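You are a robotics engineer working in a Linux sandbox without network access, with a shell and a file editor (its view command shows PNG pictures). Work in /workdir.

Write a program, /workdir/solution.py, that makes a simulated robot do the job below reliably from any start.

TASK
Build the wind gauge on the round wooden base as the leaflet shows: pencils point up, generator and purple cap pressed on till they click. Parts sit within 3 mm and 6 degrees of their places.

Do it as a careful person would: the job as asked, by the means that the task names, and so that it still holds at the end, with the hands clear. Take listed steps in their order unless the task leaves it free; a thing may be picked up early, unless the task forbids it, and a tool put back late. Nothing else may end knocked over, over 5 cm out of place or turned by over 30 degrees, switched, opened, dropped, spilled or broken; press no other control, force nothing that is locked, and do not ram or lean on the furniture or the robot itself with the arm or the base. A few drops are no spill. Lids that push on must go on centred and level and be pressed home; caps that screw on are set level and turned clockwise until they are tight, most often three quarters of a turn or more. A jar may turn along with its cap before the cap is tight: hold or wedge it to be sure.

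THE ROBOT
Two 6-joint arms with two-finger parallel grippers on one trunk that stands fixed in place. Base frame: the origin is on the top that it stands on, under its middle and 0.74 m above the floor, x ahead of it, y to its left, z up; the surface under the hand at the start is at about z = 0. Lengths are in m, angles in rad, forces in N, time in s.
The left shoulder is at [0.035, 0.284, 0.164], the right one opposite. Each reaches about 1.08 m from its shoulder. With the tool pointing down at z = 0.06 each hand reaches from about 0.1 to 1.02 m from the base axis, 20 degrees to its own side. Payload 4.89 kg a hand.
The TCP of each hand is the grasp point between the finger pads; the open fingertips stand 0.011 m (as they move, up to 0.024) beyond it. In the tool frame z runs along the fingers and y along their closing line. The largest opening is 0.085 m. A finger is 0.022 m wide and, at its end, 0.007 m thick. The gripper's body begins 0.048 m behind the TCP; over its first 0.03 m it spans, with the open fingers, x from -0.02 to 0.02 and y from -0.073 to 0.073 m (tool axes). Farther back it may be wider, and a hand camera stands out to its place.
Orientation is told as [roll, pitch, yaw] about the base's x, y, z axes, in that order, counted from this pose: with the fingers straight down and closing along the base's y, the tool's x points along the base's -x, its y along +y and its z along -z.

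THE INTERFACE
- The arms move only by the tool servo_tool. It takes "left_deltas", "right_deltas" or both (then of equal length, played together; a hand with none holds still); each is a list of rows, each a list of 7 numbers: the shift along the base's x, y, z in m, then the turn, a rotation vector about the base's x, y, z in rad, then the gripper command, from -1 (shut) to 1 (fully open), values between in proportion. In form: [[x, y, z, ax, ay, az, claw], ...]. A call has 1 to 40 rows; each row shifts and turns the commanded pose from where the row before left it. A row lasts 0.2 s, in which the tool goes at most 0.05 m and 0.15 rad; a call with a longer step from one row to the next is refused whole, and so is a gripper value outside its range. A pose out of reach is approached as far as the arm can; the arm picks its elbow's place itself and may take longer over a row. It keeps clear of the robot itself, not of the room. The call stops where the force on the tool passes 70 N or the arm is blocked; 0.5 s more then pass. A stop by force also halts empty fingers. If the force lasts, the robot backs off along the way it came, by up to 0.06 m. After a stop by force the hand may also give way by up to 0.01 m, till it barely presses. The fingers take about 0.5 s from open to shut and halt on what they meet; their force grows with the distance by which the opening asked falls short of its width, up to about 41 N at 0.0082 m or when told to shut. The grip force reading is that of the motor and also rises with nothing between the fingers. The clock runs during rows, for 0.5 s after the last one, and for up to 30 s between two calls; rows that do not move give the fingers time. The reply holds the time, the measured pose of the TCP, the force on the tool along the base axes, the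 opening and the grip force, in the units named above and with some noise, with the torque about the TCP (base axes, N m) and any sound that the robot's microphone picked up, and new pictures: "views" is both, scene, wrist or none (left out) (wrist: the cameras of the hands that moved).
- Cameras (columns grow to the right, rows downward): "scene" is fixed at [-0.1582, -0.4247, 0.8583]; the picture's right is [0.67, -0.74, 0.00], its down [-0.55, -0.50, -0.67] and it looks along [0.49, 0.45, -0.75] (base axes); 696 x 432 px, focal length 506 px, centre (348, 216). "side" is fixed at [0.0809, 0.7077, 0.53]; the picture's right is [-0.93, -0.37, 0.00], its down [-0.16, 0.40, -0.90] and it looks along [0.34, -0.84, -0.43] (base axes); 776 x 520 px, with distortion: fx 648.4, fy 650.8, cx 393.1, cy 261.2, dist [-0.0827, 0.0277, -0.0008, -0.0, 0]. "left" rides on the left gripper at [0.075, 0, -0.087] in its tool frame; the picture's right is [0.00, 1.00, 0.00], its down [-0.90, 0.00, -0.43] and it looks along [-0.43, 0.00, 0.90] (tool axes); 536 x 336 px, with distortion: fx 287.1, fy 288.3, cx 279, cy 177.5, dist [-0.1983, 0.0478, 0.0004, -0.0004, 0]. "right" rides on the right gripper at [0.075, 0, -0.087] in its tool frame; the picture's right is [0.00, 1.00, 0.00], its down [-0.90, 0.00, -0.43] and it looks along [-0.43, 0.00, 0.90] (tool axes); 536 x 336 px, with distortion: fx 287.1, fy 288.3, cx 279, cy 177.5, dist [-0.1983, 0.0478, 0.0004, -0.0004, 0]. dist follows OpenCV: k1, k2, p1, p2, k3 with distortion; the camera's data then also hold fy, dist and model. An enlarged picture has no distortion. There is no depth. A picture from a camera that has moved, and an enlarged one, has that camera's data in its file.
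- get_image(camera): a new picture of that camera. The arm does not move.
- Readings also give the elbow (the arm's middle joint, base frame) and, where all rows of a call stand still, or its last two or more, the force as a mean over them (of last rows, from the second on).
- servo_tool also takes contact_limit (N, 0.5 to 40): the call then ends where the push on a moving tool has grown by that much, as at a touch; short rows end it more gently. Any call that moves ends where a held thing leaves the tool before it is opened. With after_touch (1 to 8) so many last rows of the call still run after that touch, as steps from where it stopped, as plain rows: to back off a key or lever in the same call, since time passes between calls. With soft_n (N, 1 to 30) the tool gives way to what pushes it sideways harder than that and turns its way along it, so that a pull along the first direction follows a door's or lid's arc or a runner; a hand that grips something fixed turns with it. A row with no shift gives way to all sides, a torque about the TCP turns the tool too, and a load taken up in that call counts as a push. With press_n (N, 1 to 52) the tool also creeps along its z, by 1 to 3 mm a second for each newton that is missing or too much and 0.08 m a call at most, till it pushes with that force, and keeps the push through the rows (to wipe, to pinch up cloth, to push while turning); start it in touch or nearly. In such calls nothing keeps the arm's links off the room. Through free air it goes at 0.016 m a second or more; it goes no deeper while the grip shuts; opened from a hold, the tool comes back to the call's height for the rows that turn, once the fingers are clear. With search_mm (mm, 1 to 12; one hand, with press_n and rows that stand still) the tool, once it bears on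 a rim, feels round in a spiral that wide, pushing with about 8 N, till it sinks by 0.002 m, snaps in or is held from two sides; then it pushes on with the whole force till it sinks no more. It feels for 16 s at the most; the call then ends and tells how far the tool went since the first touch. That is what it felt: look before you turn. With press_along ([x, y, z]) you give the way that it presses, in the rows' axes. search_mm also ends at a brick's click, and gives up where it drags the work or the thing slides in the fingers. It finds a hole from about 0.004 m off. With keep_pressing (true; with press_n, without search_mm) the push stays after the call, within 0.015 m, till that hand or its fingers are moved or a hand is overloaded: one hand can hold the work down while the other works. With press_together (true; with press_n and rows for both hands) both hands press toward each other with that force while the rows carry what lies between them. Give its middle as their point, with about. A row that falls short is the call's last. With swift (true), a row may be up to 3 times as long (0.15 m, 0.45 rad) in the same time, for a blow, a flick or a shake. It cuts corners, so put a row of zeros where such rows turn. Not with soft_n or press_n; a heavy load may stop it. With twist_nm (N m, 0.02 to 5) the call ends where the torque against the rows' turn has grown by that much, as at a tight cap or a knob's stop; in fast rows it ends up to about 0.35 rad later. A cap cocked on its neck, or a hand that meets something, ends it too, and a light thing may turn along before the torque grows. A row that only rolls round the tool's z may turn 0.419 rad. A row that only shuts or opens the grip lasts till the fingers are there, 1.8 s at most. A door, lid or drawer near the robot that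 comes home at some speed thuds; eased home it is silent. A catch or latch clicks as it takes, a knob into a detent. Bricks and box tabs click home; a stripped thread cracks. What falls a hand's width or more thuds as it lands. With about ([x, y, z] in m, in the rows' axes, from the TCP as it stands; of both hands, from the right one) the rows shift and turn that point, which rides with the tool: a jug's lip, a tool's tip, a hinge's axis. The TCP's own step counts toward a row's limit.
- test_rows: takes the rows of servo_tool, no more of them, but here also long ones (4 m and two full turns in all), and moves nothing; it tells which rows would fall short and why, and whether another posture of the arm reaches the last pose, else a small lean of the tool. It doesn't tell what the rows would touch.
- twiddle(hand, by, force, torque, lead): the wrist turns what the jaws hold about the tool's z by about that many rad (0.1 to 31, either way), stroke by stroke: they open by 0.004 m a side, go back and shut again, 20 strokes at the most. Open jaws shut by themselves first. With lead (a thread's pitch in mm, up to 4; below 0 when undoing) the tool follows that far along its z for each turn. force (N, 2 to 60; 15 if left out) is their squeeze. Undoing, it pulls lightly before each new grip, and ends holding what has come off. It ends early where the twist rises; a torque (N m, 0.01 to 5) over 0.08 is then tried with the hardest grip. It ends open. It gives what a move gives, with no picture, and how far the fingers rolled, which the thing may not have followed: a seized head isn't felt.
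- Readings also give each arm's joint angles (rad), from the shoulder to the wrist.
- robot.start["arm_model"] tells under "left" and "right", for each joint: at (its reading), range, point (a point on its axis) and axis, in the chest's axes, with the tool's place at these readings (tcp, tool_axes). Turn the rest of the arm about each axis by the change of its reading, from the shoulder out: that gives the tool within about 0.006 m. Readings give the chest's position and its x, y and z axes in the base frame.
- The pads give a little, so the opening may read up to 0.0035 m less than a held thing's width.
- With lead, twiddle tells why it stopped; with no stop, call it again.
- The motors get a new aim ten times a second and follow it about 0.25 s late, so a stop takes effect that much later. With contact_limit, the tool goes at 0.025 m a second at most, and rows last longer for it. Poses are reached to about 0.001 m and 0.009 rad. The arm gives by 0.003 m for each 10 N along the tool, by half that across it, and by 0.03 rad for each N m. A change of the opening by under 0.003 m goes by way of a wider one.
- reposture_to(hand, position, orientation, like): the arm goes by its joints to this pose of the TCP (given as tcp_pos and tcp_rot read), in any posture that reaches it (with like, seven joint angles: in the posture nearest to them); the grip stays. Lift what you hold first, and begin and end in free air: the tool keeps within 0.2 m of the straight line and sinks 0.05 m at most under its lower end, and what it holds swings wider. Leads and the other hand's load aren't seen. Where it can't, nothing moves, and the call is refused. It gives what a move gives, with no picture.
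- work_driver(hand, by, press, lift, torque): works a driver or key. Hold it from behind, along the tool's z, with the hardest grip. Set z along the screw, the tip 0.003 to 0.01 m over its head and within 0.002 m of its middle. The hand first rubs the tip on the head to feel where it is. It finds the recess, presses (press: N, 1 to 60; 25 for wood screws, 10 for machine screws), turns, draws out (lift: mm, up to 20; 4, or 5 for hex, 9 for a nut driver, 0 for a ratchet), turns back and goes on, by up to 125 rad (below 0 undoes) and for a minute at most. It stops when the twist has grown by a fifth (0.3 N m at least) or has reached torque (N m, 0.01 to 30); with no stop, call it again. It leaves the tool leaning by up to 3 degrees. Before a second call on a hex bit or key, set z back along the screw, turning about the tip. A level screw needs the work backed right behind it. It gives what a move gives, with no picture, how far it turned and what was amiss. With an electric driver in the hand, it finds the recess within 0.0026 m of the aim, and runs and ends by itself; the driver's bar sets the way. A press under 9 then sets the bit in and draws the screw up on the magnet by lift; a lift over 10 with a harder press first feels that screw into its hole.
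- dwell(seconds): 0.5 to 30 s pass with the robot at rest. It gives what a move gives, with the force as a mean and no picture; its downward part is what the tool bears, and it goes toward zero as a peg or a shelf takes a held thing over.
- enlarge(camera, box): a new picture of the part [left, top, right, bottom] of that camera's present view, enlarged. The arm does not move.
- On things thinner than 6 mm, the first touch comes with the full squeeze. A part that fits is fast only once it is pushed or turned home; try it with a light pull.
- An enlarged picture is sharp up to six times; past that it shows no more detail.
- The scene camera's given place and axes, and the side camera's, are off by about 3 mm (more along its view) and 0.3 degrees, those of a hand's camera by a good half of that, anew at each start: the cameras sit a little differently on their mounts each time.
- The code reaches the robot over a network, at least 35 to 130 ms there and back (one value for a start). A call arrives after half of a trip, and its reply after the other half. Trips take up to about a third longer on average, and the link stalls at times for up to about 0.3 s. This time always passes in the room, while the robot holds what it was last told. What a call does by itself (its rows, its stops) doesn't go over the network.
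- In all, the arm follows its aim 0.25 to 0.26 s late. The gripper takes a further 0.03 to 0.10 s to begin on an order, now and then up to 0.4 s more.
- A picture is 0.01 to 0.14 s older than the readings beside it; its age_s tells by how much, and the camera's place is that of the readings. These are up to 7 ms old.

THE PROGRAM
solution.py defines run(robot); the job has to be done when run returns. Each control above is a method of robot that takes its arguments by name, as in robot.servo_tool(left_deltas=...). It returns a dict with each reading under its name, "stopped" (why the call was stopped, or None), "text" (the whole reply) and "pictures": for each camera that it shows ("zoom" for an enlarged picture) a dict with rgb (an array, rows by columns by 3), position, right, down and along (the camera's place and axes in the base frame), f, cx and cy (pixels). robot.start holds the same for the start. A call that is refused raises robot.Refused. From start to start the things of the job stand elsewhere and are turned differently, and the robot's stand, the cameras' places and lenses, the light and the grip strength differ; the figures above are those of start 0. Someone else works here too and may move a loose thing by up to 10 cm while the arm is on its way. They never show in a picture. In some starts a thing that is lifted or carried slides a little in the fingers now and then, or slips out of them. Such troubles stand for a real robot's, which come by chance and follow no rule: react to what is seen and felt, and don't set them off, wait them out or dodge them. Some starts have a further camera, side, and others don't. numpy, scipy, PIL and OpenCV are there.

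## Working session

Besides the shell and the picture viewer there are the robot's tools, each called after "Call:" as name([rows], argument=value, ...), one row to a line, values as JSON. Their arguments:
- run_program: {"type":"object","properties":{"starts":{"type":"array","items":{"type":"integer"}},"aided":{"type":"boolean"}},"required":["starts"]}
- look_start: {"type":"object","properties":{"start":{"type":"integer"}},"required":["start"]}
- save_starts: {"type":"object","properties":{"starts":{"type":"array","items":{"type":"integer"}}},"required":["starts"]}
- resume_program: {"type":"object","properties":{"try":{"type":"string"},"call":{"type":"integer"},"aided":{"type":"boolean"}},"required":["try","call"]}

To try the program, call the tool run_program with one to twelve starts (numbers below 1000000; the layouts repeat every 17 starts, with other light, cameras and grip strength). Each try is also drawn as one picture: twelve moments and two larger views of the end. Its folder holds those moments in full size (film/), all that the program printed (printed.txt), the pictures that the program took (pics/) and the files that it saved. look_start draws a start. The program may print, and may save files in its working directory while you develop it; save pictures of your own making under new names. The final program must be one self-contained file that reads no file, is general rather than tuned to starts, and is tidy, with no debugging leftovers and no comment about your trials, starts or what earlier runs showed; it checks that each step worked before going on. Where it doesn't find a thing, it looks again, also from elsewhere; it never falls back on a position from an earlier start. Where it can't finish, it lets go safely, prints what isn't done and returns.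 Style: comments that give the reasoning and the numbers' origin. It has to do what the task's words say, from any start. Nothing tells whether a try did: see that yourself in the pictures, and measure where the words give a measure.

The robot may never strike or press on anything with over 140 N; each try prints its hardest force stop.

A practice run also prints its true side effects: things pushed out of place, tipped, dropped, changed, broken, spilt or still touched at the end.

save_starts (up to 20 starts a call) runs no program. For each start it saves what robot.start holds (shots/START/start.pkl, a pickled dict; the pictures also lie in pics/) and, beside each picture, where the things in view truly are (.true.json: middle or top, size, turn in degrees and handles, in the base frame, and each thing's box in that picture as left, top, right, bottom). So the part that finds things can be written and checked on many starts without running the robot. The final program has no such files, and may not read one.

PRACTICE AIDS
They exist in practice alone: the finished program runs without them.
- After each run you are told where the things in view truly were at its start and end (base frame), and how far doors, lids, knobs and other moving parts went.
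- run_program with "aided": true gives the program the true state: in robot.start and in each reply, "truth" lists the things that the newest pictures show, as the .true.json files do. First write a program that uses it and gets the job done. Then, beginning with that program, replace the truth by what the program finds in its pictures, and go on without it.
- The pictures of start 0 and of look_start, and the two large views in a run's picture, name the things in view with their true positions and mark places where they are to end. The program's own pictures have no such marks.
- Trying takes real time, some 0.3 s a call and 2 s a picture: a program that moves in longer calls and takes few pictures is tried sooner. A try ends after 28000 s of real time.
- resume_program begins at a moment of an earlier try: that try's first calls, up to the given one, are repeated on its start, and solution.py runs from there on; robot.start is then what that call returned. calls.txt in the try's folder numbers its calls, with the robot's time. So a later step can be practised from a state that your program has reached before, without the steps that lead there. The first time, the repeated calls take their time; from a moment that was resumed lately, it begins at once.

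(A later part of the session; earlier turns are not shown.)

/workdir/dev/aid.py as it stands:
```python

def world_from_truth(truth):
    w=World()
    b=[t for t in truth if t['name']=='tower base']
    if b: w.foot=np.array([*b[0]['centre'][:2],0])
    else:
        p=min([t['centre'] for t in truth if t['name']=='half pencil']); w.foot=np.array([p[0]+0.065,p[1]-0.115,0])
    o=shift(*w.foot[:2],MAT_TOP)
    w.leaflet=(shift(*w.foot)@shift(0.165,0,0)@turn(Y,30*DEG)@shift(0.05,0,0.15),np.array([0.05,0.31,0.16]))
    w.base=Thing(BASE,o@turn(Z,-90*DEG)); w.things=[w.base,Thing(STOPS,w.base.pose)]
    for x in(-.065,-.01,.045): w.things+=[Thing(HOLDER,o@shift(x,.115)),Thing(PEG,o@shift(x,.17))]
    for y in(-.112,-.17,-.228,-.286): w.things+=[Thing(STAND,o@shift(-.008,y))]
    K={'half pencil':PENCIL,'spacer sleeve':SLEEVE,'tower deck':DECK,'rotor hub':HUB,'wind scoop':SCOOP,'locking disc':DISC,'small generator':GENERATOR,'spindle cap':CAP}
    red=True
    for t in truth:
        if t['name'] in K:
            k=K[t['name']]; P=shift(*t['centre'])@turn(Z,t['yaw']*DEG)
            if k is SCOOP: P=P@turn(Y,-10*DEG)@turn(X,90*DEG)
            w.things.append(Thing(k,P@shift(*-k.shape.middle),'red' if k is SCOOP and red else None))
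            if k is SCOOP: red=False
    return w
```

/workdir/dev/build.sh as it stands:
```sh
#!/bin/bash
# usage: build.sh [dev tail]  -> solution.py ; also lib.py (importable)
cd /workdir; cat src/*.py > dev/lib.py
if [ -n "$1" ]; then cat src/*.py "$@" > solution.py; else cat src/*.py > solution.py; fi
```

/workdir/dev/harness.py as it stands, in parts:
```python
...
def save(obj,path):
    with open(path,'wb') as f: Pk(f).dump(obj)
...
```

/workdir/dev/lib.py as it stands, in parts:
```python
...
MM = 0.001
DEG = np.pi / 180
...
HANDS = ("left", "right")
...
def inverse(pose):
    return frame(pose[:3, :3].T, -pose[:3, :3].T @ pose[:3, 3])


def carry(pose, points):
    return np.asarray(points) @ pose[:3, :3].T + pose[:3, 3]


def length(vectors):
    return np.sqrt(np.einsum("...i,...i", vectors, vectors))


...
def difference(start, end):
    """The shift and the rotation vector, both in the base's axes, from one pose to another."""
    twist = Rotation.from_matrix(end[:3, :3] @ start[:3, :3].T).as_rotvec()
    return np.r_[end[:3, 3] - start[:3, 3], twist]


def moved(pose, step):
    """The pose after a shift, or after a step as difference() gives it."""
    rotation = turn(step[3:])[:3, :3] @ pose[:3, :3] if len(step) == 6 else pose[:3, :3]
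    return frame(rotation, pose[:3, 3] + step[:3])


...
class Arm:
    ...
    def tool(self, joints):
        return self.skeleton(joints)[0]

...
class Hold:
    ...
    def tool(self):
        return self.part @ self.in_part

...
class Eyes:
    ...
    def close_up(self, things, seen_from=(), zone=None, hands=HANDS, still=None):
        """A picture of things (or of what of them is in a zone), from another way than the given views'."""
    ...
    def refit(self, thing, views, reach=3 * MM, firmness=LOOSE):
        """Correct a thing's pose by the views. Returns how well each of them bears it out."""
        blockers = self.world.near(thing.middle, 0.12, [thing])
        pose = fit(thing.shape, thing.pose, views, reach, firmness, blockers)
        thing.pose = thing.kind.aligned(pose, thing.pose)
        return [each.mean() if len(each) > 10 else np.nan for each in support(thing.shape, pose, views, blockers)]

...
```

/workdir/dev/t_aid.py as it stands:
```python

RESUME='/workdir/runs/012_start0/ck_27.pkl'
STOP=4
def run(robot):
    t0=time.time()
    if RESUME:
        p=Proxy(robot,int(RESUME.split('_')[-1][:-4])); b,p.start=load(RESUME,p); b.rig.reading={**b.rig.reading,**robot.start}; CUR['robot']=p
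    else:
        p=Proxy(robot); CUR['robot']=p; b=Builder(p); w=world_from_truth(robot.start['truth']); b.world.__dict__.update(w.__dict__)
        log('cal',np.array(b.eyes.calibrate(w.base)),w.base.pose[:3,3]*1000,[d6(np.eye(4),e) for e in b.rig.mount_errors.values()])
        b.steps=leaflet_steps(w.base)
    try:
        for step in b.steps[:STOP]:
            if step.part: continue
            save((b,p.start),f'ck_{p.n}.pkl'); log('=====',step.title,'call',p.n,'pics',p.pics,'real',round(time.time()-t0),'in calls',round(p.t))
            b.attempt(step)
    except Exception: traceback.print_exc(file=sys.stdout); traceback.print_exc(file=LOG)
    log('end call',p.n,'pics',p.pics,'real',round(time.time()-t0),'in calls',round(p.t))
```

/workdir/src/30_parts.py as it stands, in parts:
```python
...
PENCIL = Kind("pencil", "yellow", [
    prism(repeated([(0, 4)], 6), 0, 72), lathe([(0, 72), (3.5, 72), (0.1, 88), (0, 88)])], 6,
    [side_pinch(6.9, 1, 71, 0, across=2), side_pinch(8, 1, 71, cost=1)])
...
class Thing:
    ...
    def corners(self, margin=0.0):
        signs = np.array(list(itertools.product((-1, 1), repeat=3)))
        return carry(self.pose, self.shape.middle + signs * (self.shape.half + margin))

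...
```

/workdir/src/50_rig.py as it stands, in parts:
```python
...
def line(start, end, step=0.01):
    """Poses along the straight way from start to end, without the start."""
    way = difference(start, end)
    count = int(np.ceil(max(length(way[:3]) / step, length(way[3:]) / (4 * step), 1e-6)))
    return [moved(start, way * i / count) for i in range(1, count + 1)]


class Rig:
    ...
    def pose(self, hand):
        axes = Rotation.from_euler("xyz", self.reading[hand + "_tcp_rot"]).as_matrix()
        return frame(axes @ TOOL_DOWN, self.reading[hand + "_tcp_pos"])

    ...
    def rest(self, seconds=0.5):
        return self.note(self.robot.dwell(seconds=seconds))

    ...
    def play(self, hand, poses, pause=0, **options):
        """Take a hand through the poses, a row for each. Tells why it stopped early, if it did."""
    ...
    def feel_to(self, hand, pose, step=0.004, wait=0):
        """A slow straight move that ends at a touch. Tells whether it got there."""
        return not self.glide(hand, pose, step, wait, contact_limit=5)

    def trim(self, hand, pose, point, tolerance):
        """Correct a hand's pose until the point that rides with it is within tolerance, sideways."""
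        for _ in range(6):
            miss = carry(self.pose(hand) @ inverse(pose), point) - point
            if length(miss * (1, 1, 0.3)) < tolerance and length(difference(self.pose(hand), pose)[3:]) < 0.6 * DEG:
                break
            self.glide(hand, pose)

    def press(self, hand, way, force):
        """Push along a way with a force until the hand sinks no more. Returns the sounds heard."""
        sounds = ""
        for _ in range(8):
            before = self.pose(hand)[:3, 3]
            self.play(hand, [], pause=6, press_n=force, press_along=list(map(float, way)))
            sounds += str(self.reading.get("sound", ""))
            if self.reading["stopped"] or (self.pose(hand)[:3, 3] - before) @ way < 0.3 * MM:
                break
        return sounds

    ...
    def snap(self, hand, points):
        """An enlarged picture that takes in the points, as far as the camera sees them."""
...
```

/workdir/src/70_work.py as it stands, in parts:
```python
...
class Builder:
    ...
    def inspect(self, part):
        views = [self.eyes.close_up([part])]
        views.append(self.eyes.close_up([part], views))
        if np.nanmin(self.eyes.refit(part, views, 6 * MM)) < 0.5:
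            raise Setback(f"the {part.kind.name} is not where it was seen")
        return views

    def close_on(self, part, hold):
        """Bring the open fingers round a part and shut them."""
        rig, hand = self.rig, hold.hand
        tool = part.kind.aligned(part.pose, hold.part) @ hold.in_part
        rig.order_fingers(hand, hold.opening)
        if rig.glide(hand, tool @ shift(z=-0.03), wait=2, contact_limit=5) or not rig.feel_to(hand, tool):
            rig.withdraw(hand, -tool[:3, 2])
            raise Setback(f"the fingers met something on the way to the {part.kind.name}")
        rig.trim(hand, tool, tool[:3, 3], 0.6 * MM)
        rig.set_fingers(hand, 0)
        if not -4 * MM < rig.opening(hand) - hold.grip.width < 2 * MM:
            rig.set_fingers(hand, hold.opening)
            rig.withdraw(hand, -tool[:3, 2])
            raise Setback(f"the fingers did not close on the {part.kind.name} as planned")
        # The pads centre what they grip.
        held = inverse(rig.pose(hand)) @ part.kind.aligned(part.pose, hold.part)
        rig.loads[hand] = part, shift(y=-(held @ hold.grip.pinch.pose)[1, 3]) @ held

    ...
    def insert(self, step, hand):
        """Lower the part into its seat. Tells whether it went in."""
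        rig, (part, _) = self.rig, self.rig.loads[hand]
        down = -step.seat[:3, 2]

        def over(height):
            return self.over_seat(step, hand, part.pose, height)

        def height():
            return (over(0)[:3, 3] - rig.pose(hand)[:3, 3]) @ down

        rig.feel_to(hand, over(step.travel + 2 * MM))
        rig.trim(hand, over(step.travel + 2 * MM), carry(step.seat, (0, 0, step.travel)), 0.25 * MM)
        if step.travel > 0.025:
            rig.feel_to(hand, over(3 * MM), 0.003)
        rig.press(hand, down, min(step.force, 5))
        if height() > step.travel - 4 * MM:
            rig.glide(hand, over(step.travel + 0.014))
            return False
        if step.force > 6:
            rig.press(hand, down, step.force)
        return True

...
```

View /workdir/runs/013_start0/film.png

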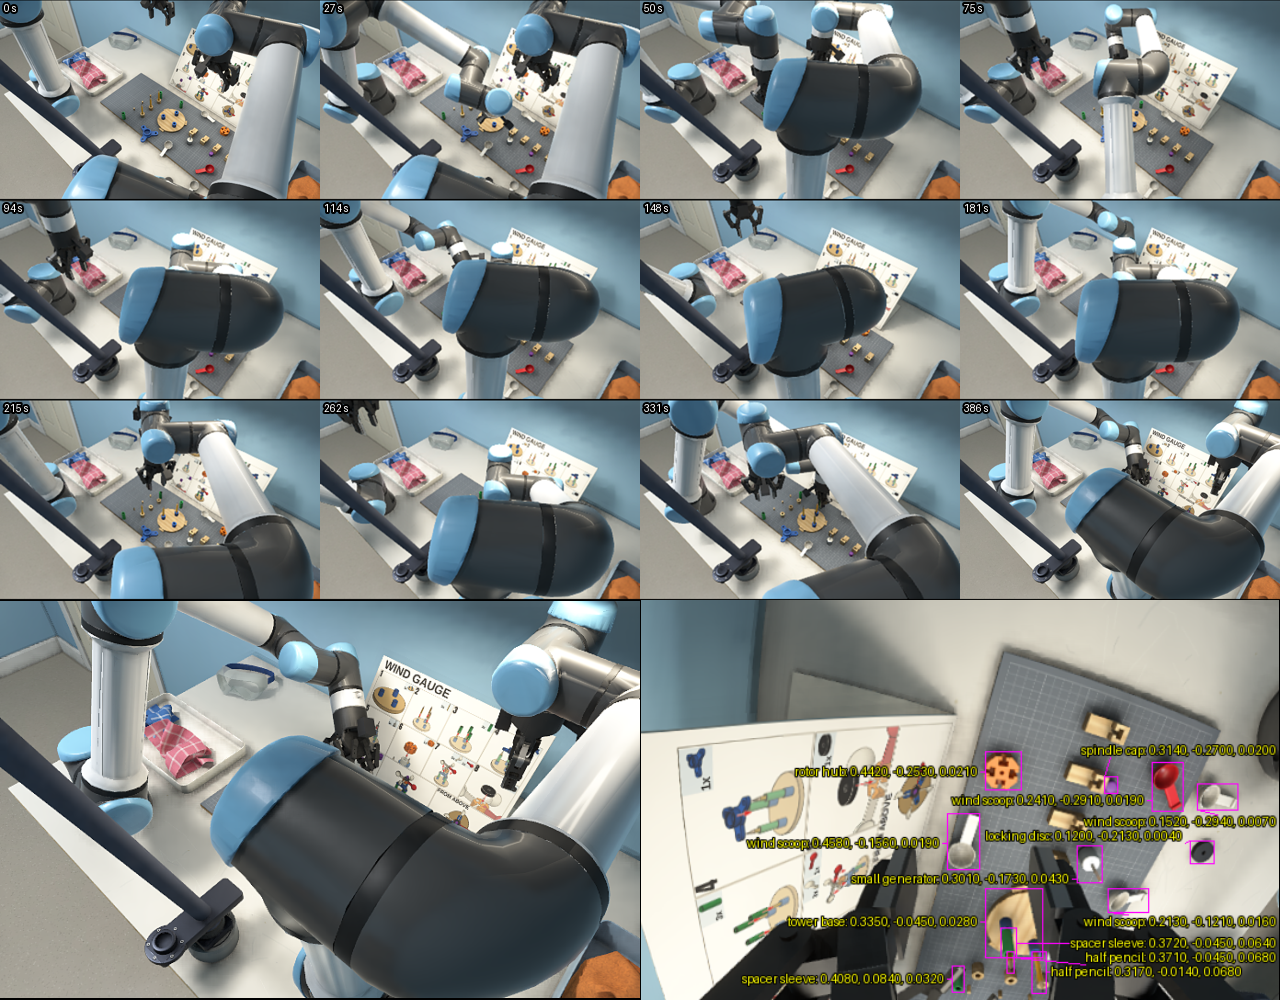

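```bash
cd /workdir; python - <<'E'
s=open('src/50_rig.py').read()
old=s[s.index("    def trim(self"):s.index("    def press(self")]
new='''    def trim(self, hand, pose, way, point, tolerance):
        """Bring a hand onto the line through a pose, until a point that rides with it is within tolerance.

        Rows that press land within 0.1 mm sideways; at 1 N the hand creeps on by 0.3 mm a row.
        """
        for _ in range(3):
            now = self.pose(hand)
            miss = carry(now @ inverse(pose), point) - point
            if length(np.cross(miss, way)) < tolerance and length(difference(now, pose)[3:]) < 0.6 * DEG:
                break
            self.play(hand, line(now, moved(pose, way * (miss @ way))), pause=1,
                      press_n=1, press_along=list(map(float, way)))

'''
s=s.replace(old,new)
open('src/50_rig.py','w').write(s)
s=open('src/70_work.py').read()
s=s.replace("rig.trim(hand, tool, tool[:3, 3], 0.6 * MM)","rig.trim(hand, tool, -tool[:3, 2], tool[:3, 3], 0.7 * MM)")
s=s.replace('''        rig.feel_to(hand, over(step.travel + 2 * MM))
        rig.trim(hand, over(step.travel + 2 * MM), carry(step.seat, (0, 0, step.travel)), 0.25 * MM)
''','''        rig.feel_to(hand, over(step.travel + 4 * MM))
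        rig.trim(hand, over(0), down, carry(step.seat, (0, 0, step.travel)), 0.25 * MM)
''')
s=s.replace('''        views = [self.eyes.close_up([part])]
        views.append(self.eyes.close_up([part], views))
        self.eyes.refit(step.carrier.part''','''        self.rig.rest()
        views = [self.rig.snap(hand, part.corners(0.012)) for hand in HANDS]
        self.eyes.refit(step.carrier.part''')
open('src/70_work.py','w').write(s)
s=open('src/30_parts.py').read()
s=s.replace("(3.5, 72)","(3.7, 72)")
open('src/30_parts.py','w').write(s)
s=open('dev/t_aid.py').read()
s=s.replace("    except Exception:","        save((b,p.start),f'ck_{p.n}.pkl')\n    except Exception:")
open('dev/t_aid.py','w').write(s)
E
ls runs/013_start0/ck*; grep -n "=====\|^end" runs/013_start0/log.txt; tail -32 runs/013_start0/log.txt | cut -c1-200; tail -3 runs/013_start0/calls.txt
```

```text
runs/013_start0/ck_107.pkl
runs/013_start0/ck_142.pkl
runs/013_start0/ck_27.pkl
runs/013_start0/ck_65.pkl
1:===== pencil 1 call 27 pics 0 real 0 in calls 0
43:===== pencil 2 call 65 pics 7 real 94 in calls 88
89:===== pencil 3 call 107 pics 14 real 193 in calls 183
128:===== sleeve 1 call 142 pics 21 real 281 in calls 265
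171:end call 181 pics 28 real 383 in calls 359
   fit153_20_sleeve moved[ 0.01  0.01  0.01  0.14 -0.   -0.  ] at[426.92 -26.9   12.28] tilt0.2 sc[0.89 0.94 0.92]
 > close_on
   #154 t326.5 l 5r d[  2.39  -0.35 -10.15] c-0.46 {'soft_n': 30, 'contact_limit': 5} -> [427.2 -27.5  80.6] F[0.5, -0.7, -0.1] op23.2 
   #155 t328.9 l 9r d[ -0.12   0.57 -29.85] c-0.46 {'soft_n': 30, 'contact_limit': 5} -> [427.3 -25.9  51.3] F[-0.1, 1.1, -0.6] op23.2 
   #156 t329.8 l 2r d[-0.22 -1.03 -0.55] c-0.46 {'soft_n': 30} -> [427.3 -27.3  50.4] F[-0.7, 0.1, -0.8] op23.2 
   #157 t331.2 l 3r d[0. 0. 0.] c-1.00 {} -> [427.3 -27.3  50.4] F[-0.06, -0.28, 0.16] op14.8 
   #158 t332.6 l 4r d[ 0.  0. 30.] c-1.00 {'soft_n': 30} -> [427.1 -27.1  81. ] F[0.5, 0.4, 0.1] op14.8 
 > bring
   #159 t335.4 l 11r d[-55.4  -17.68  97.56] c-1.00 {} -> [371.3 -43.8 179. ] F[-0.26, 0.41, -0.11] op14.8 
   #160 t336.8 l 4r d[  0.36  -1.02 -14.44] c-1.00 {'soft_n': 30, 'contact_limit': 5} -> [372.1 -44.9 164.3] F[0.4, 0.4, 0.3] op14.8 
 > take_aim
   #163 t349.0 r 35r d[ 269.9  -126.68 -157.61] c0.04 {} -> [ 424.9 -109.9  133.5] F[0.14, -0.03, -0.01] op43.9 
   fit165_21_sleeve moved[ 0.44 -0.4  -0.03 -0.29 -0.06  0.  ] at[372.27 -45.   165.95] tilt179.9 sc[0.88 0.91]
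   fit165_22_pencil moved[ 0.2  -0.01 -0.44  0.14  0.04 -0.03] at[371.14 -45.08  24.  ] tilt0.2 sc[0.72 0.79]
 > insert
   #166 t351.7 l 4r d[ -0.63   0.03 -11.95] c-1.00 {'soft_n': 30, 'contact_limit': 5} -> [370.7 -44.6 152.4] F[0.6, 0.3, -0.6] op14.8 
   #167 t352.7 l 2r d[ 0.77 -0.17 -0.25] c-1.00 {'soft_n': 30} -> [371.6 -45.3 152.3] F[0.0, 0.0, 0.6] op14.8 
   #168 t353.7 l 2r d[-0.13  0.53 -0.15] c-1.00 {'soft_n': 30} -> [371.5 -44.6 152.1] F[-0.4, 0.4, 0.5] op14.8 
   #169 t359.1 l 24r d[ -0.28  -0.23 -66.95] c-1.00 {'soft_n': 30, 'contact_limit': 5} -> [371.8 -44.8  85.4] F[0.1, 0.4, -0.3] op14.8 
   #170 t360.8 l 6r d[0. 0. 0.] c-1.00 {'press_n': 5} -> [371.7 -45.1  82.3] F[-0.57, 0.73, 3.68] op14.8 
   #171 t362.6 l 6r d[0. 0. 0.] c-1.00 {'press_n': 5} -> [371.7 -45.1  82.3] F[-0.36, 0.54, 4.99] op14.8 
 > let_go
   #172 t364.4 l 3r d[0. 0. 0.] c-0.46 {} -> [371.6 -45.1  82.3] F[-0.36, 0.38, -0.05] op23.0 
   #173 t366.8 l 9r d[ 0.38 -0.36 75.  ] c-0.46 {'soft_n': 30} -> [371.5 -45.  157.3] F[0.6, -1.1, 0.1] op23.0 
 > check
   #174 t369.9 l 10r d[-105.58   69.57  134.42] c0.04 {} -> [266.4  25.  290.6] F[-0.47, 0.34, 0.32] op44.0 
   #175 t375.1 r 23r d[-6.98 37.21 -0.73] c0.04 {} -> [418.8 -74.1 131.8] F[0.04, 0.05, -0.12] op43.9 
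   #178 t380.1 r 13r d[  66.42 -211.9   159.92] c0.04 {} -> [ 484.7 -288.7  293.3] F[0.04, 0.08, 0.11] op43.9 
   #179 t384.4 l 19r d[ 150.98  -42.97 -157.28] c0.04 {} -> [418.6 -18.3 134.7] F[0.43, 0.08, -0.06] op44.0 
   fit181_23_pencil moved[-0.04  0.1  -0.   -0.09 -0.07 -0.06] at[371.1  -44.98  24.  ] tilt0.2 sc[0.81 0.67]
   fit181_24_sleeve moved[-0.19  0.45  0.07  0.16 -0.07 -0.  ] at[371.69 -44.85  84.22] tilt179.8 sc[0.93 0.91]
end call 181 pics 28 real 383 in calls 359
179 384.4 s servo_tool
180 385.5 s dwell
181 385.6 s enlarge
```

```bash
cd /workdir; sed -i "s/^RESUME=.*/RESUME='\/workdir\/runs\/013_start0\/ck_142.pkl'/; s/^STOP=.*/STOP=15/" dev/t_aid.py; dev/build.sh dev/aid.py dev/harness.py dev/t_aid.py
```

```text
(no output)
```

Call:
resume_program(try="013_start0", call=142, aided=true)

```text
start 0: the program ran to its end; ended at 790 s after 248 calls; force stops 0; side effects: none; picture: runs/014_start0/film.png
truly, at the start (base frame, m): half pencil middle [0.27, 0.07, 0.056], turned -90.0 degrees; spacer sleeve middle [0.205, 0.123, 0.032], turned 16.0 degrees; half pencil middle [0.325, 0.07, 0.056], turned -70.0 degrees; spacer sleeve middle [0.408, 0.084, 0.032], turned -20.0 degrees; half pencil middle [0.38, 0.07, 0.056], turned -50.0 degrees; spacer sleeve middle [0.427, -0.027, 0.032], turned -112.0 degrees; tower deck middle [0.206, -0.015, 0.022], turned 102.0 degrees; rotor hub middle [0.442, -0.253, 0.021], turned 98.0 degrees; wind scoop middle [0.241, -0.291, 0.019], turned -40.0 degrees; wind scoop middle [0.213, -0.121, 0.016], turned 4.0 degrees; wind scoop middle [0.152, -0.294, 0.007], turned 1.0 degrees; wind scoop middle [0.458, -0.156, 0.019], turned 87.0 degrees; locking disc middle [0.12, -0.213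, 0.004], turned -59.0 degrees; small generator middle [0.301, -0.173, 0.043], turned -163.0 degrees; spindle cap middle [0.314, -0.27, 0.02], turned 68.0 degrees; tower base middle [0.335, -0.045, 0.028], turned -90.0 degrees
truly, at the end (base frame, m): half pencil middle [0.317, -0.077, 0.068], turned -84.0 degrees; spacer sleeve middle [0.317, -0.077, 0.064], turned -12.0 degrees; half pencil middle [0.318, -0.015, 0.068], turned -27.0 degrees; spacer sleeve middle [0.318, -0.014, 0.064], turned -15.0 degrees; half pencil middle [0.372, -0.046, 0.068], turned -24.0 degrees; spacer sleeve middle [0.372, -0.046, 0.064], turned -106.0 degrees; tower deck middle [0.331, -0.053, 0.094], turned 149.0 degrees; rotor hub middle [0.336, -0.045, 0.128], turned 178.0 degrees; wind scoop middle [0.329, -0.088, 0.127], turned -92.0 degrees; wind scoop middle [0.212, -0.121, 0.016], turned 4.0 degrees; wind scoop middle [0.152, -0.294, 0.007], turned 1.0 degrees; wind scoop middle [0.458, -0.156, 0.019], turned 87.0 degrees; locking disc middle [0.12, -0.213, 0.004], turned -59.0 degrees; small generator middle [0.336, -0.045, 0.123], turned 166.0 degrees; spindle cap middle [0.314, -0.27, 0.02], turned 68.0 degrees; tower base middle [0.335, -0.046, 0.028], turned -90.0 degrees
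sleeve 1 [ 0.14  0.47 -0.08  0.14 -0.07 -0.  ] [0.89 0.9 ]
sleeve 2 [ 0.14  0.2  -0.    0.06 -0.44  0.  ] [0.92 0.94]
sleeve 3 [-0.66  0.11 -0.24  0.27  0.65  0.  ] [0.83 0.89]
deck [ 0.22  0.39 -0.17  0.21  0.26 -0.73] [0.81 0.88]
generator [ 0.02  0.19 -0.31 -0.68 -1.22 -0.  ] [0.65 0.66]
hub [ 0.43  0.01  0.33  0.16  0.64 -0.19] [0.81 0.84]
scoop 1 [-0.07 -0.13  0.42  3.24 -0.76  0.05] [0.84 0.81]
Traceback (most recent call last):
  File "solution.py", line 1879, in run
    b.attempt(step)
    ~~~~~~~~~^^^^^^
  File "solution.py", line 1754, in attempt
    views = self.inspect(part)
  File "solution.py", line 1844, in g
    r=f(s,*a,**k)
  File "solution.py", line 1634, in inspect
    raise Setback(f"the {part.kind.name} is not where it was seen")
<run_path>.Setback: the scoop is not where it was seen
```

```bash
cd /workdir; grep -n "=====\|^end" runs/014_start0/log.txt
```

```text
1:===== sleeve 1 call 142 pics 0 real 0 in calls 0
37:===== sleeve 2 call 173 pics 7 real 69 in calls 64
77:===== sleeve 3 call 208 pics 14 real 140 in calls 131
114:===== deck call 240 pics 21 real 204 in calls 193
150:===== generator call 271 pics 28 real 267 in calls 250
193:===== hub call 308 pics 35 real 348 in calls 327
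229:===== scoop 1 call 339 pics 42 real 418 in calls 393
281:===== scoop 2 call 383 pics 51 real 533 in calls 502
298:end call 390 pics 53 real 548 in calls 516
```

```bash
cd /workdir; sed -n 114,298p runs/014_start0/log.txt | cut -c1-220; tail -2 runs/014_start0/calls.txt
```

```text
===== deck call 240 pics 21 real 204 in calls 193
 > inspect
   #241 t499.1 r 11r d[-92.41  68.6  -50.74] c0.04 {} -> [226.3  -6.9 108.8] F[0.12, 0.04, 0.02] op43.8 
   #244 t506.4 r 25r d[-16.46  16.29  -1.9 ] c0.04 {} -> [209.4   9.3 106.3] F[0.12, -0.32, 0.19] op43.8 
   fit246_19_deck moved[ 0.39  0.3   0.21  0.01 -0.08  0.05] at[215.22 -12.81  12.21] tilt0.1 sc[0.84 0.86]
 plan 0.7 0.6s
     left w33 lean0 az72 tip[0.  0.  8.9] gap4 so0.04 c0.2+0.4
     left w33 lean0 az121 tip[0.  0.  8.9] gap4 so0.04 c0.2+0.4
 > pick
   #247 t512.2 r 14r d[ 151.85 -100.64  185.52] c0.04 {} -> [360.1 -92.5 291.8] F[-0.1, -0.22, 0.38] op43.8 
   #248 t520.2 l 37r d[-174.38  -30.33  -98.38] c0.04 {} -> [216.2 -12.9  84.8] F[0.13, -0.3, -0.11] op43.9 
   fit250_20_deck moved[-0.03 -0.07  0.04 -0.06 -0.02 -0.01] at[215.19 -12.88  12.25] tilt0.1 sc[0.81 0.85 0.85]
 > close_on
   #251 t523.1 l 5r d[ -1.12  -0.03 -10.04] c-0.04 {'soft_n': 30, 'contact_limit': 5} -> [214.8 -12.6  74.8] F[-0.4, 0.0, 0.3] op41.1 
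   #252 t525.5 l 9r d[  0.34  -0.25 -30.14] c-0.04 {'soft_n': 30, 'contact_limit': 5} -> [215.1 -12.6  44.8] F[0.3, -0.3, -0.3] op41.1 
   #253 t526.9 l 3r d[0. 0. 0.] c-1.00 {} -> [215.1 -12.5  45. ] F[-0.06, 0.17, 0.33] op31.9 
   #254 t529.3 l 9r d[ 0.  0. 75.] c-1.00 {'soft_n': 30} -> [215.2 -12.9 119.7] F[-0.6, -0.4, 0.5] op31.9 
 > bring
   #255 t531.4 r 7r d[ 75.95 -88.11  -0.08] c0.04 {} -> [ 436.1 -180.4  291.1] F[-0.45, 0.03, -0.12] op43.8 
   #256 t535.3 l 17r d[119.11 -32.29  81.15] c-1.00 {} -> [334.3 -44.6 200.9] F[0.15, 0.03, -0.27] op31.9 
   #257 t537.9 l 10r d[  0.09  -0.52 -42.25] c-1.00 {'soft_n': 30, 'contact_limit': 5} -> [333.7 -45.4 158.8] F[0.7, -0.6, -0.7] op31.9 
 > take_aim
   #260 t543.4 r 17r d[ -55.39   16.84 -113.82] c0.04 {} -> [ 381.9 -161.9  177.6] F[-0.17, 0.22, -0.37] op43.8 
   fit262_21_deck moved[ 0.11 -0.45 -0.38  0.32  0.04 -0.75] at[334.05 -46.06 125.76] tilt0.5 sc[0.76 0.89]
   fit262_22_base moved[ 0.5  -0.61  0.57 -0.53 -0.31 -0.71] at[335.3  -45.79  12.47] tilt0.6 sc[0.86 0.84]
 > insert
   #263 t546.5 l 4r d[ 0.35  1.6  -9.32] c-1.00 {'soft_n': 30, 'contact_limit': 5} -> [334.1 -44.  149.2] F[-0.2, -0.1, -0.5] op31.9 
   #264 t549.2 l 11r d[  0.16  -0.02 -28.62] c-1.00 {'soft_n': 30, 'contact_limit': 5} -> [334.5 -44.4 120. ] F[-0.7, -0.3, -0.7] op31.9 
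   #265 t551.0 l 6r d[0. 0. 0.] c-1.00 {'press_n': 5} -> [334.8 -44.7 116.9] F[-0.27, 0.09, 3.4] op31.9 
   #266 t552.8 l 6r d[0. 0. 0.] c-1.00 {'press_n': 5} -> [334.8 -44.7 116.9] F[-0.62, 0.35, 4.98] op31.9 
 > let_go
   #267 t554.6 l 3r d[0. 0. 0.] c-0.04 {} -> [334.8 -44.7 116.9] F[0.05, 0.06, 0.09] op40.5 
   #268 t556.1 l 5r d[-0.24  0.59 29.99] c-0.04 {'soft_n': 30} -> [334.6 -44.2 146.7] F[0.0, 0.3, 0.5] op40.5 
 > check
   fit271_23_base moved[-0.03  0.21 -0.44  0.52  0.3  -0.04] at[335.27 -45.58  12.03] tilt0.1 sc[0.84 0.75]
   fit271_24_deck moved[ 0.06  0.65  0.08  0.81  0.52 -0.38] at[335.34 -45.29  83.86] tilt0.3 sc[0.81 0.88]
===== generator call 271 pics 28 real 267 in calls 250
 > inspect
   #272 t562.5 r 14r d[ 123.51 -238.82  114.12] c0.04 {} -> [ 504.1 -401.8  291.8] F[-0.01, -0.29, 0.24] op43.8 
   #273 t566.3 l 16r d[ -34.55 -110.36  -18.56] c0.04 {} -> [ 298.6 -155.1  128.1] F[-0.06, 0.39, -0.03] op44.5 
   #276 t571.2 l 13r d[-32.68 179.67 163.62] c0.04 {} -> [267.4  24.7 292.2] F[-0.09, 0.4, 0.07] op44.5 
   #277 t574.8 r 15r d[-190.46  161.89 -194.24] c0.04 {} -> [ 313.9 -240.4   97.6] F[0.14, -0.12, 0.05] op43.8 
   fit279_25_generator moved[ 0.1   0.04  0.28  0.12 -0.22  0.  ] at[ 301.09 -172.96   12.03] tilt0.3 sc[0.76 0.79]
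 plan 0.6 1.0s
     left w24 lean0 az152 tip[ 0.   0.  13.2] gap4 so0.04 c0.2+0.3
     left w24 lean0 az134 tip[ 0.   0.  13.2] gap4 so0.04 c0.2+0.3
 > pick
   #280 t580.6 r 14r d[ 191.41 -160.22  194.12] c0.04 {} -> [ 505.7 -397.5  291.7] F[0.18, 0.07, 0.12] op43.8 
   #281 t583.8 l 13r d[  33.2  -197.63 -202.81] c0.04 {} -> [ 300.3 -173.8   90.1] F[0.09, -0.21, 0.05] op44.5 
   fit283_26_generator moved[ 0.11 -0.02  0.05 -0.09 -0.13 -0.  ] at[ 301.21 -172.98   12.08] tilt0.4 sc[0.67 0.75 0.79]
 > close_on
   #284 t586.6 l 5r d[  0.39   0.79 -10.77] c-0.25 {'soft_n': 30, 'contact_limit': 5} -> [ 300.8 -172.8   79.5] F[-0.2, 0.2, 0.1] op32.3 
   #285 t589.0 l 9r d[  0.18  -0.2  -30.07] c-0.25 {'soft_n': 30, 'contact_limit': 5} -> [ 300.6 -173.    49.1] F[0.5, 0.5, 0.2] op32.3 
   #286 t590.4 l 3r d[0. 0. 0.] c-1.00 {} -> [ 300.6 -173.    49.1] F[0.1, -0.08, 0.21] op24.1 
   #287 t592.2 l 6r d[ 0.  0. 45.] c-1.00 {'soft_n': 30} -> [ 300.4 -172.6   93.2] F[0.4, 0.5, -1.2] op24.1 
 > bring
   #288 t595.9 l 15r d[ 34.94 127.15  75.68] c-1.00 {} -> [336.7 -46.7 170. ] F[0.18, -0.14, -0.69] op23.9 
   #289 t597.4 l 5r d[ -1.39   1.32 -15.12] c-1.00 {'soft_n': 30, 'contact_limit': 5} -> [335.6 -46.1 154.6] F[0.6, 0.4, 0.2] op23.9 
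 > take_aim
   #292 t602.5 r 15r d[-142.84  267.8  -150.72] c0.04 {} -> [ 361.6 -133.1  140.4] F[0.23, 0.33, -0.24] op43.8 
   fit294_27_generator moved[-0.03 -0.22  0.2   0.04  0.16  0.  ] at[335.87 -46.61 117.87] tilt0.2 sc[0.74 0.71]
   fit294_28_deck moved[-0.01 -0.5   0.12  0.15  0.27  0.17] at[335.33 -45.79  83.98] tilt0.6 sc[0.76 0.84]
 > insert
   #295 t605.4 l 4r d[-0.21  0.47 -9.89] c-1.00 {'soft_n': 30, 'contact_limit': 5} -> [335.1 -45.3 144.8] F[0.2, -0.7, 0.3] op23.9 
   #296 t606.3 l 2r d[ 0.39 -0.43 -0.01] c-1.00 {'press_n': 1} -> [335.1 -45.3 144.8] F[-0.1, 0.1, -0.4] op23.9 
   #297 t607.3 l 2r d[ 0.39 -0.43 -0.01] c-1.00 {'press_n': 1} -> [335.8 -46.2 143.8] F[-0.6, 0.2, -1.0] op23.9 
   #298 t608.3 l 2r d[-0.32  0.47  0.01] c-1.00 {'press_n': 1} -> [335.  -45.4 142.8] F[0.1, -0.1, -0.8] op23.9 
   #299 t610.0 l 6r d[0. 0. 0.] c-1.00 {'press_n': 5} -> [335.1 -45.2 131.1] F[0.18, -0.13, -0.26] op23.9 
   #300 t611.8 l 6r d[0. 0. 0.] c-1.00 {'press_n': 5} -> [335.3 -45.5 129.3] F[-0.69, 0.66, 3.51] op23.9 
      TEXT ['heard: snap'] ['heard']
   #301 t613.6 l 6r d[0. 0. 0.] c-1.00 {'press_n': 5} -> [335.4 -45.5 129.3] F[-0.72, 0.69, 4.34] op23.9 
   #302 t615.4 l 6r d[0. 0. 0.] c-1.00 {'press_n': 30} -> [335.9 -46.1 127.7] F[-2.99, 3.22, 25.51] op23.9 
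   #303 t617.1 l 6r d[0. 0. 0.] c-1.00 {'press_n': 30} -> [336.1 -46.2 127.7] F[-2.88, 3.07, 30.21] op23.9 
 > let_go
   #304 t619.4 l 3r d[0. 0. 0.] c-0.25 {} -> [336.  -46.2 127.8] F[-0.08, -0.05, 0.05] op32.3 
   #305 t621.8 l 9r d[ 0.  0. 75.] c-0.25 {'soft_n': 30} -> [335.8 -46.1 203.2] F[-0.3, 0.0, -0.2] op32.3 
 > check
   fit308_29_deck moved[ 0.65 -0.52 -0.27 -0.11  0.1   0.04] at[335.98 -46.31  83.71] tilt0.6 sc[0.74 0.85]
   fit308_30_generator moved[-0.2   0.44  0.53 -0.53 -0.88 -0.  ] at[336.07 -46.16  91.4 ] tilt0.8 sc[0.65 0.66]
===== hub call 308 pics 35 real 348 in calls 327
 > inspect
   #309 t627.1 r 12r d[  74.7  -175.79  -52.94] c0.04 {} -> [ 438.  -308.1   87.6] F[0.14, -0.13, -0.13] op43.8 
   #312 t631.5 r 11r d[ 67.51 -92.62 204.02] c0.04 {} -> [ 506.3 -399.8  290.7] F[0.16, -0.17, -0.16] op43.8 
   #313 t635.5 l 17r d[ 107.67 -183.52  -98.17] c0.04 {} -> [ 444.6 -231.6  105.3] F[-0.27, 0.15, 0.09] op44.4 
   fit315_31_hub moved[ 0.06 -0.15 -0.55 -0.28 -0.29  0.07] at[ 442.06 -253.15   11.95] tilt0.4 sc[0.72 0.78]
 plan 0.5 0.4s
     left w36 lean0 az98 tip[0.  0.  2.5] gap4 so0.04 c0.2+0.1
     left w36 lean1 az179 tip[0.  0.  2.5] gap4 so0.06 c0.3+0.1
 > pick
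   #316 t640.7 l 14r d[ -2.88 -21.33 -27.89] c0.04 {} -> [ 440.4 -250.8   77.8] F[0.01, 0.09, 0.07] op44.4 
   fit318_32_hub moved[-0.01 -0.08  0.08 -0.08  0.04  0.25] at[ 442.05 -253.22   12.02] tilt0.4 sc[0.83 0.74 0.73]
 > close_on
   #319 t643.6 l 5r d[  1.4   -2.08 -10.11] c0.04 {'soft_n': 30, 'contact_limit': 5} -> [ 442.  -252.7   68. ] F[-0.8, -0.1, -0.1] op44.4 
   #320 t646.0 l 9r d[ -0.07  -0.36 -30.31] c0.04 {'soft_n': 30, 'contact_limit': 5} -> [ 442.1 -252.9   37.1] F[0.7, -0.4, 0.8] op44.4 
   #321 t647.4 l 3r d[0. 0. 0.] c-1.00 {} -> [ 442.1 -252.9   37.2] F[0.0, -0.02, 0.29] op35.8 
   #322 t649.4 l 6r d[ 0.  0. 45.] c-1.00 {'soft_n': 30} -> [ 441.7 -252.8   82.4] F[0.5, 0.2, 0.1] op35.8 
 > bring
   #323 t653.6 l 18r d[-107.38  207.39  138.66] c-1.00 {} -> [333.2 -45.5 220.7] F[-0.14, -0.03, -0.34] op35.8 
   #324 t655.6 l 7r d[  1.47  -0.08 -27.63] c-1.00 {'soft_n': 30, 'contact_limit': 5} -> [333.9 -45.1 193.4] F[-0.4, 0.2, 0.3] op35.8 
 > take_aim
   #327 t660.5 r 14r d[-80.55 301.6  -58.18] c0.04 {} -> [423.5 -97.9 233.2] F[-0.18, 0.48, -0.02] op43.8 
   fit329_33_hub moved[-0.51 -0.44 -0.39  0.11  0.61  0.09] at[334.77 -44.95 167.74] tilt0.3 sc[0.75 0.87]
   fit329_34_generator moved[-0.02  0.1   0.37  0.43 -0.29  0.01] at[336.05 -46.06  91.77] tilt1.0 sc[0.78 0.77]
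 > insert
   #330 t663.4 l 4r d[-0.25 -1.34 -9.48] c-1.00 {'soft_n': 30, 'contact_limit': 5} -> [334.7 -46.1 183.7] F[0.2, 1.0, 0.1] op35.8 
   #331 t664.3 l 2r d[-0.15  0.36 -0.  ] c-1.00 {'press_n': 1} -> [334.4 -45.6 182.7] F[-0.6, -0.9, -0.6] op35.8 
   #332 t667.5 l 13r d[  0.78  -0.09 -34.87] c-1.00 {'soft_n': 30, 'contact_limit': 5} -> [335.5 -45.5 147.5] F[0.0, 0.4, -0.4] op35.8 
   #333 t669.3 l 6r d[0. 0. 0.] c-1.00 {'press_n': 5} -> [335.5 -45.6 145. ] F[-0.46, 0.35, 3.85] op35.8 
   #334 t671.0 l 6r d[0. 0. 0.] c-1.00 {'press_n': 5} -> [335.6 -45.6 145. ] F[-0.75, 0.66, 5.07] op35.8 
 > let_go
   #335 t672.8 l 3r d[0. 0. 0.] c0.04 {} -> [335.5 -45.6 145. ] F[-0.11, 0.11, 0.11] op44.4 
   #336 t674.8 l 7r d[-1.56  0.02 59.98] c0.04 {'soft_n': 30} -> [334.1 -45.7 205. ] F[-0.8, -0.2, 0.5] op44.4 
 > check
   fit339_35_generator moved[ 0.35  0.25 -0.29 -0.2   0.35 -0.  ] at[336.4  -45.81  91.48] tilt0.7 sc[0.61 0.7 ]
   fit339_36_hub moved[ 0.56  0.35 -0.13  0.13  1.03  0.03] at[336.52 -45.74 119.31] tilt0.0 sc[0.81 0.84]
===== scoop 1 call 339 pics 42 real 418 in calls 393
 > inspect
   #340 t683.6 r 27r d[-339.84 -153.55  258.48] c0.04 {} -> [  84.3 -251.8  492.3] F[-0.1, -0.07, 0.29] op43.8 
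   #341 t687.4 l 16r d[ -91.6  -228.47  -97.12] c0.04 {} -> [ 241.5 -273.4  106.7] F[-0.05, -0.25, -0.02] op44.4 
   #344 t696.5 l 34r d[ 21.63 -18.87  -0.41] c0.04 {} -> [ 263.3 -293.1  106.9] F[0.16, -0.05, -0.09] op44.4 
   fit346_37_scoop moved[ 0.04  0.04 -0.21 -0.09 -0.31  0.53] at[ 213.78 -268.09   17.6 ] tilt90.1 sc[0.78 0.81]
 plan 6.9 2.0s
     left w34 lean21 az159 tip[51.02 -4.06  0.9 ] gap4 so0.04 c0.3+1.7
     left w34 lean46 az119 tip[51.02 -4.06  0.9 ] gap4 so0.1 c0.3+1.7
     right w4 lean47 az-43 tip[23.49  0.    2.34] gap4 so0.1 c0.4+0.3
     right w4 lean15 az-91 tip[23.49  0.    2.34] gap4 so0.04 c0.4+0.3
 > pick
   #347 t705.2 l 24r d[ 11.06 -12.2  -24.93] c0.04 {} -> [ 275.1 -306.3   82.4] F[-0.41, -0.3, -0.35] op44.4 
   fit349_38_scoop moved[-0.02 -0.08  0.01 -0.22  0.23 -0.09] at[ 213.76 -268.18   17.61] tilt89.8 sc[0.76 0.77 0.8 ]
 > close_on
   #350 t708.1 l 5r d[-4.04  1.69 -9.77] c-0.01 {'soft_n': 30, 'contact_limit': 5} -> [ 271.3 -305.1   72.9] F[-0.9, -0.2, -0.4] op42.5 
   #351 t710.5 l 9r d[-10.69   2.35 -28.33] c-0.01 {'soft_n': 30, 'contact_limit': 5} -> [ 261.1 -301.9   44. ] F[-0.4, 0.1, 0.3] op42.5 
   #352 t711.5 l 2r d[-0.64 -0.82  0.18] c-0.01 {'press_n': 1} -> [ 260.7 -303.    45.5] F[-0.4, -0.1, -0.2] op42.5 
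   #353 t713.0 l 3r d[0. 0. 0.] c-1.00 {} -> [ 260.9 -303.    45.5] F[0.09, 0.15, -0.17] op31.6 
   #354 t715.0 l 7r d[ 0.  0. 60.] c-1.00 {'soft_n': 30} -> [ 260.3 -302.7  105.8] F[0.0, -0.6, -0.1] op31.6 
 > hand_over
   #355 t721.6 l 29r d[157.55 514.64  30.3 ] c-1.00 {} -> [417.8 209.9 136.7] F[-0.51, 0.18, 0.27] op31.6 
   #356 t729.2 r 35r d[ 222.93  438.48 -298.91] c0.04 {} -> [307.7 186.1 193.8] F[-0.09, 0.33, 0.11] op43.8 
   fit359_39_scoop moved[ 0.37  0.11 -0.97 -0.07 -1.41  0.78] at[379.64 240.68  93.83] tilt56.8 sc[0.67 0.87]
 > close_on
   #360 t734.9 r 11r d[ 45.14  20.39 -49.63] c-0.72 {'soft_n': 30, 'contact_limit': 5} -> [353.  205.8 144.4] F[-0.7, 1.2, -0.6] op11.5 
   #361 t737.3 r 9r d[ 19.88  10.46 -20.3 ] c-0.72 {'soft_n': 30, 'contact_limit': 5} -> [372.4 216.5 124.5] F[-0.2, -1.4, 0.9] op11.5 
   #362 t738.7 r 3r d[0. 0. 0.] c-1.00 {} -> [372.4 216.4 124.4] F[-0.05, -0.81, -0.18] op4.0 
 > let_go
   #363 t740.0 l 3r d[0. 0. 0.] c-0.01 {} -> [418.1 209.8 136.8] F[0.16, 0.08, 0.06] op42.0 
   #364 t742.0 l 7r d[38.49 18.82 42.01] c-0.01 {'soft_n': 30} -> [456.9 228.4 179.1] F[0.4, -0.1, 0.2] op42.0 
 > bring
   #365 t747.4 r 23r d[ -36.75 -300.22  101.16] c-1.00 {} -> [336.3 -84.2 226. ] F[-0.33, -0.04, 0.08] op4.0 
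   #366 t750.0 r 10r d[ -0.54   0.51 -42.34] c-1.00 {'soft_n': 30, 'contact_limit': 5} -> [335.7 -83.2 184.6] F[-0.8, -0.7, 0.0] op4.0 
 > take_aim
   #369 t757.4 l 27r d[-132.12 -238.04   23.77] c0.04 {} -> [322.5  -9.6 201.8] F[-0.01, -0.1, 0.03] op43.9 
   fit371_40_scoop moved[ 0.67 -0.09 -0.63 -1.48 -1.37 -0.72] at[337.02 -53.56 157.73] tilt1.9 sc[0.89 0.88]
   fit371_41_hub moved[-0.37  0.5   0.26 -0.04  0.05  0.04] at[336.14 -45.24 119.57] tilt0.0 sc[0.86 0.79]
 > insert
   #372 t760.3 r 4r d[  0.09  -0.56 -10.78] c-1.00 {'soft_n': 30, 'contact_limit': 5} -> [334.8 -83.9 173.5] F[-0.2, 0.7, 0.4] op4.0 
   #373 t761.2 r 2r d[ 0.99  0.14 -0.21] c-1.00 {'press_n': 1} -> [336.3 -83.7 172.7] F[0.0, -0.6, 0.2] op4.0 
   #374 t762.2 r 2r d[-0.51 -0.06 -0.06] c-1.00 {'press_n': 1} -> [336.1 -84.  171.4] F[-0.1, -0.8, -0.2] op4.0 
   #375 t764.0 r 6r d[0. 0. 0.] c-1.00 {'press_n': 3} -> [335.7 -83.2 165.9] F[0.14, 0.18, -0.13] op4.0 
   #376 t765.7 r 6r d[0. 0. 0.] c-1.00 {'press_n': 3} -> [335.9 -83.3 159.3] F[0.32, 0.21, -0.09] op4.0 
   #377 t767.5 r 6r d[0. 0. 0.] c-1.00 {'press_n': 3} -> [335.8 -83.5 155. ] F[-0.09, -0.36, 1.14] op4.0 
   #378 t769.3 r 6r d[0. 0. 0.] c-1.00 {'press_n': 3} -> [335.9 -83.6 154.9] F[-0.23, -0.38, 2.89] op4.0 
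 > let_go
   #379 t770.6 r 3r d[0. 0. 0.] c-0.72 {} -> [335.7 -83.6 153.8] F[-0.19, 0.05, 0.58] op12.0 
   #380 t772.4 r 6r d[  0.7  -12.78  43.14] c-0.72 {'soft_n': 30} -> [336.3 -96.3 197. ] F[0.3, 0.7, 0.2] op12.0 
 > check
   fit383_42_hub moved[-0.56  0.86  0.46  1.79 -0.06 -1.16] at[335.59 -44.37 120.02] tilt1.8 sc[0.77 0.79]
   fit383_43_scoop moved[-0.77  0.09  1.32  4.64 -0.62 -1.51] at[335.23 -53.11 130.18] tilt5.1 sc[0.84 0.81]
===== scoop 2 call 383 pics 51 real 533 in calls 502
 > inspect
   #384 t778.4 r 16r d[-87.66 -25.16 -99.01] c0.04 {} -> [ 247.7 -122.8   96.8] F[-0.03, -0.04, -0.05] op44.3 
   #387 t782.8 r 10r d[  19.87 -102.85  144.95] c0.04 {} -> [ 268.7 -224.   242. ] F[0.12, -0.26, -0.04] op44.3 
   #388 t788.6 l 26r d[-111.91  -91.74  -97.2 ] c0.04 {} -> [ 211.9 -100.8  105.8] F[0.29, -0.13, -0.46] op43.9 
   fit390_44_scoop moved[-0.99  0.85 -3.7   0.39 -0.54  1.07] at[ 176.52 -122.63   11.11] tilt90.3 sc[0.52 0.34]
Traceback (most recent call last):
  File "solution.py", line 1879, in run
    b.attempt(step)
    ~~~~~~~~~^^^^^^
  File "solution.py", line 1754, in attempt
    views = self.inspect(part)
  File "solution.py", line 1844, in g
    r=f(s,*a,**k)
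  File "solution.py", line 1634, in inspect
    raise Setback(f"the {part.kind.name} is not where it was seen")
<run_path>.Setback: the scoop is not where it was seen
end call 390 pics 53 real 548 in calls 516
389 789.6 s dwell
390 789.7 s enlarge
```

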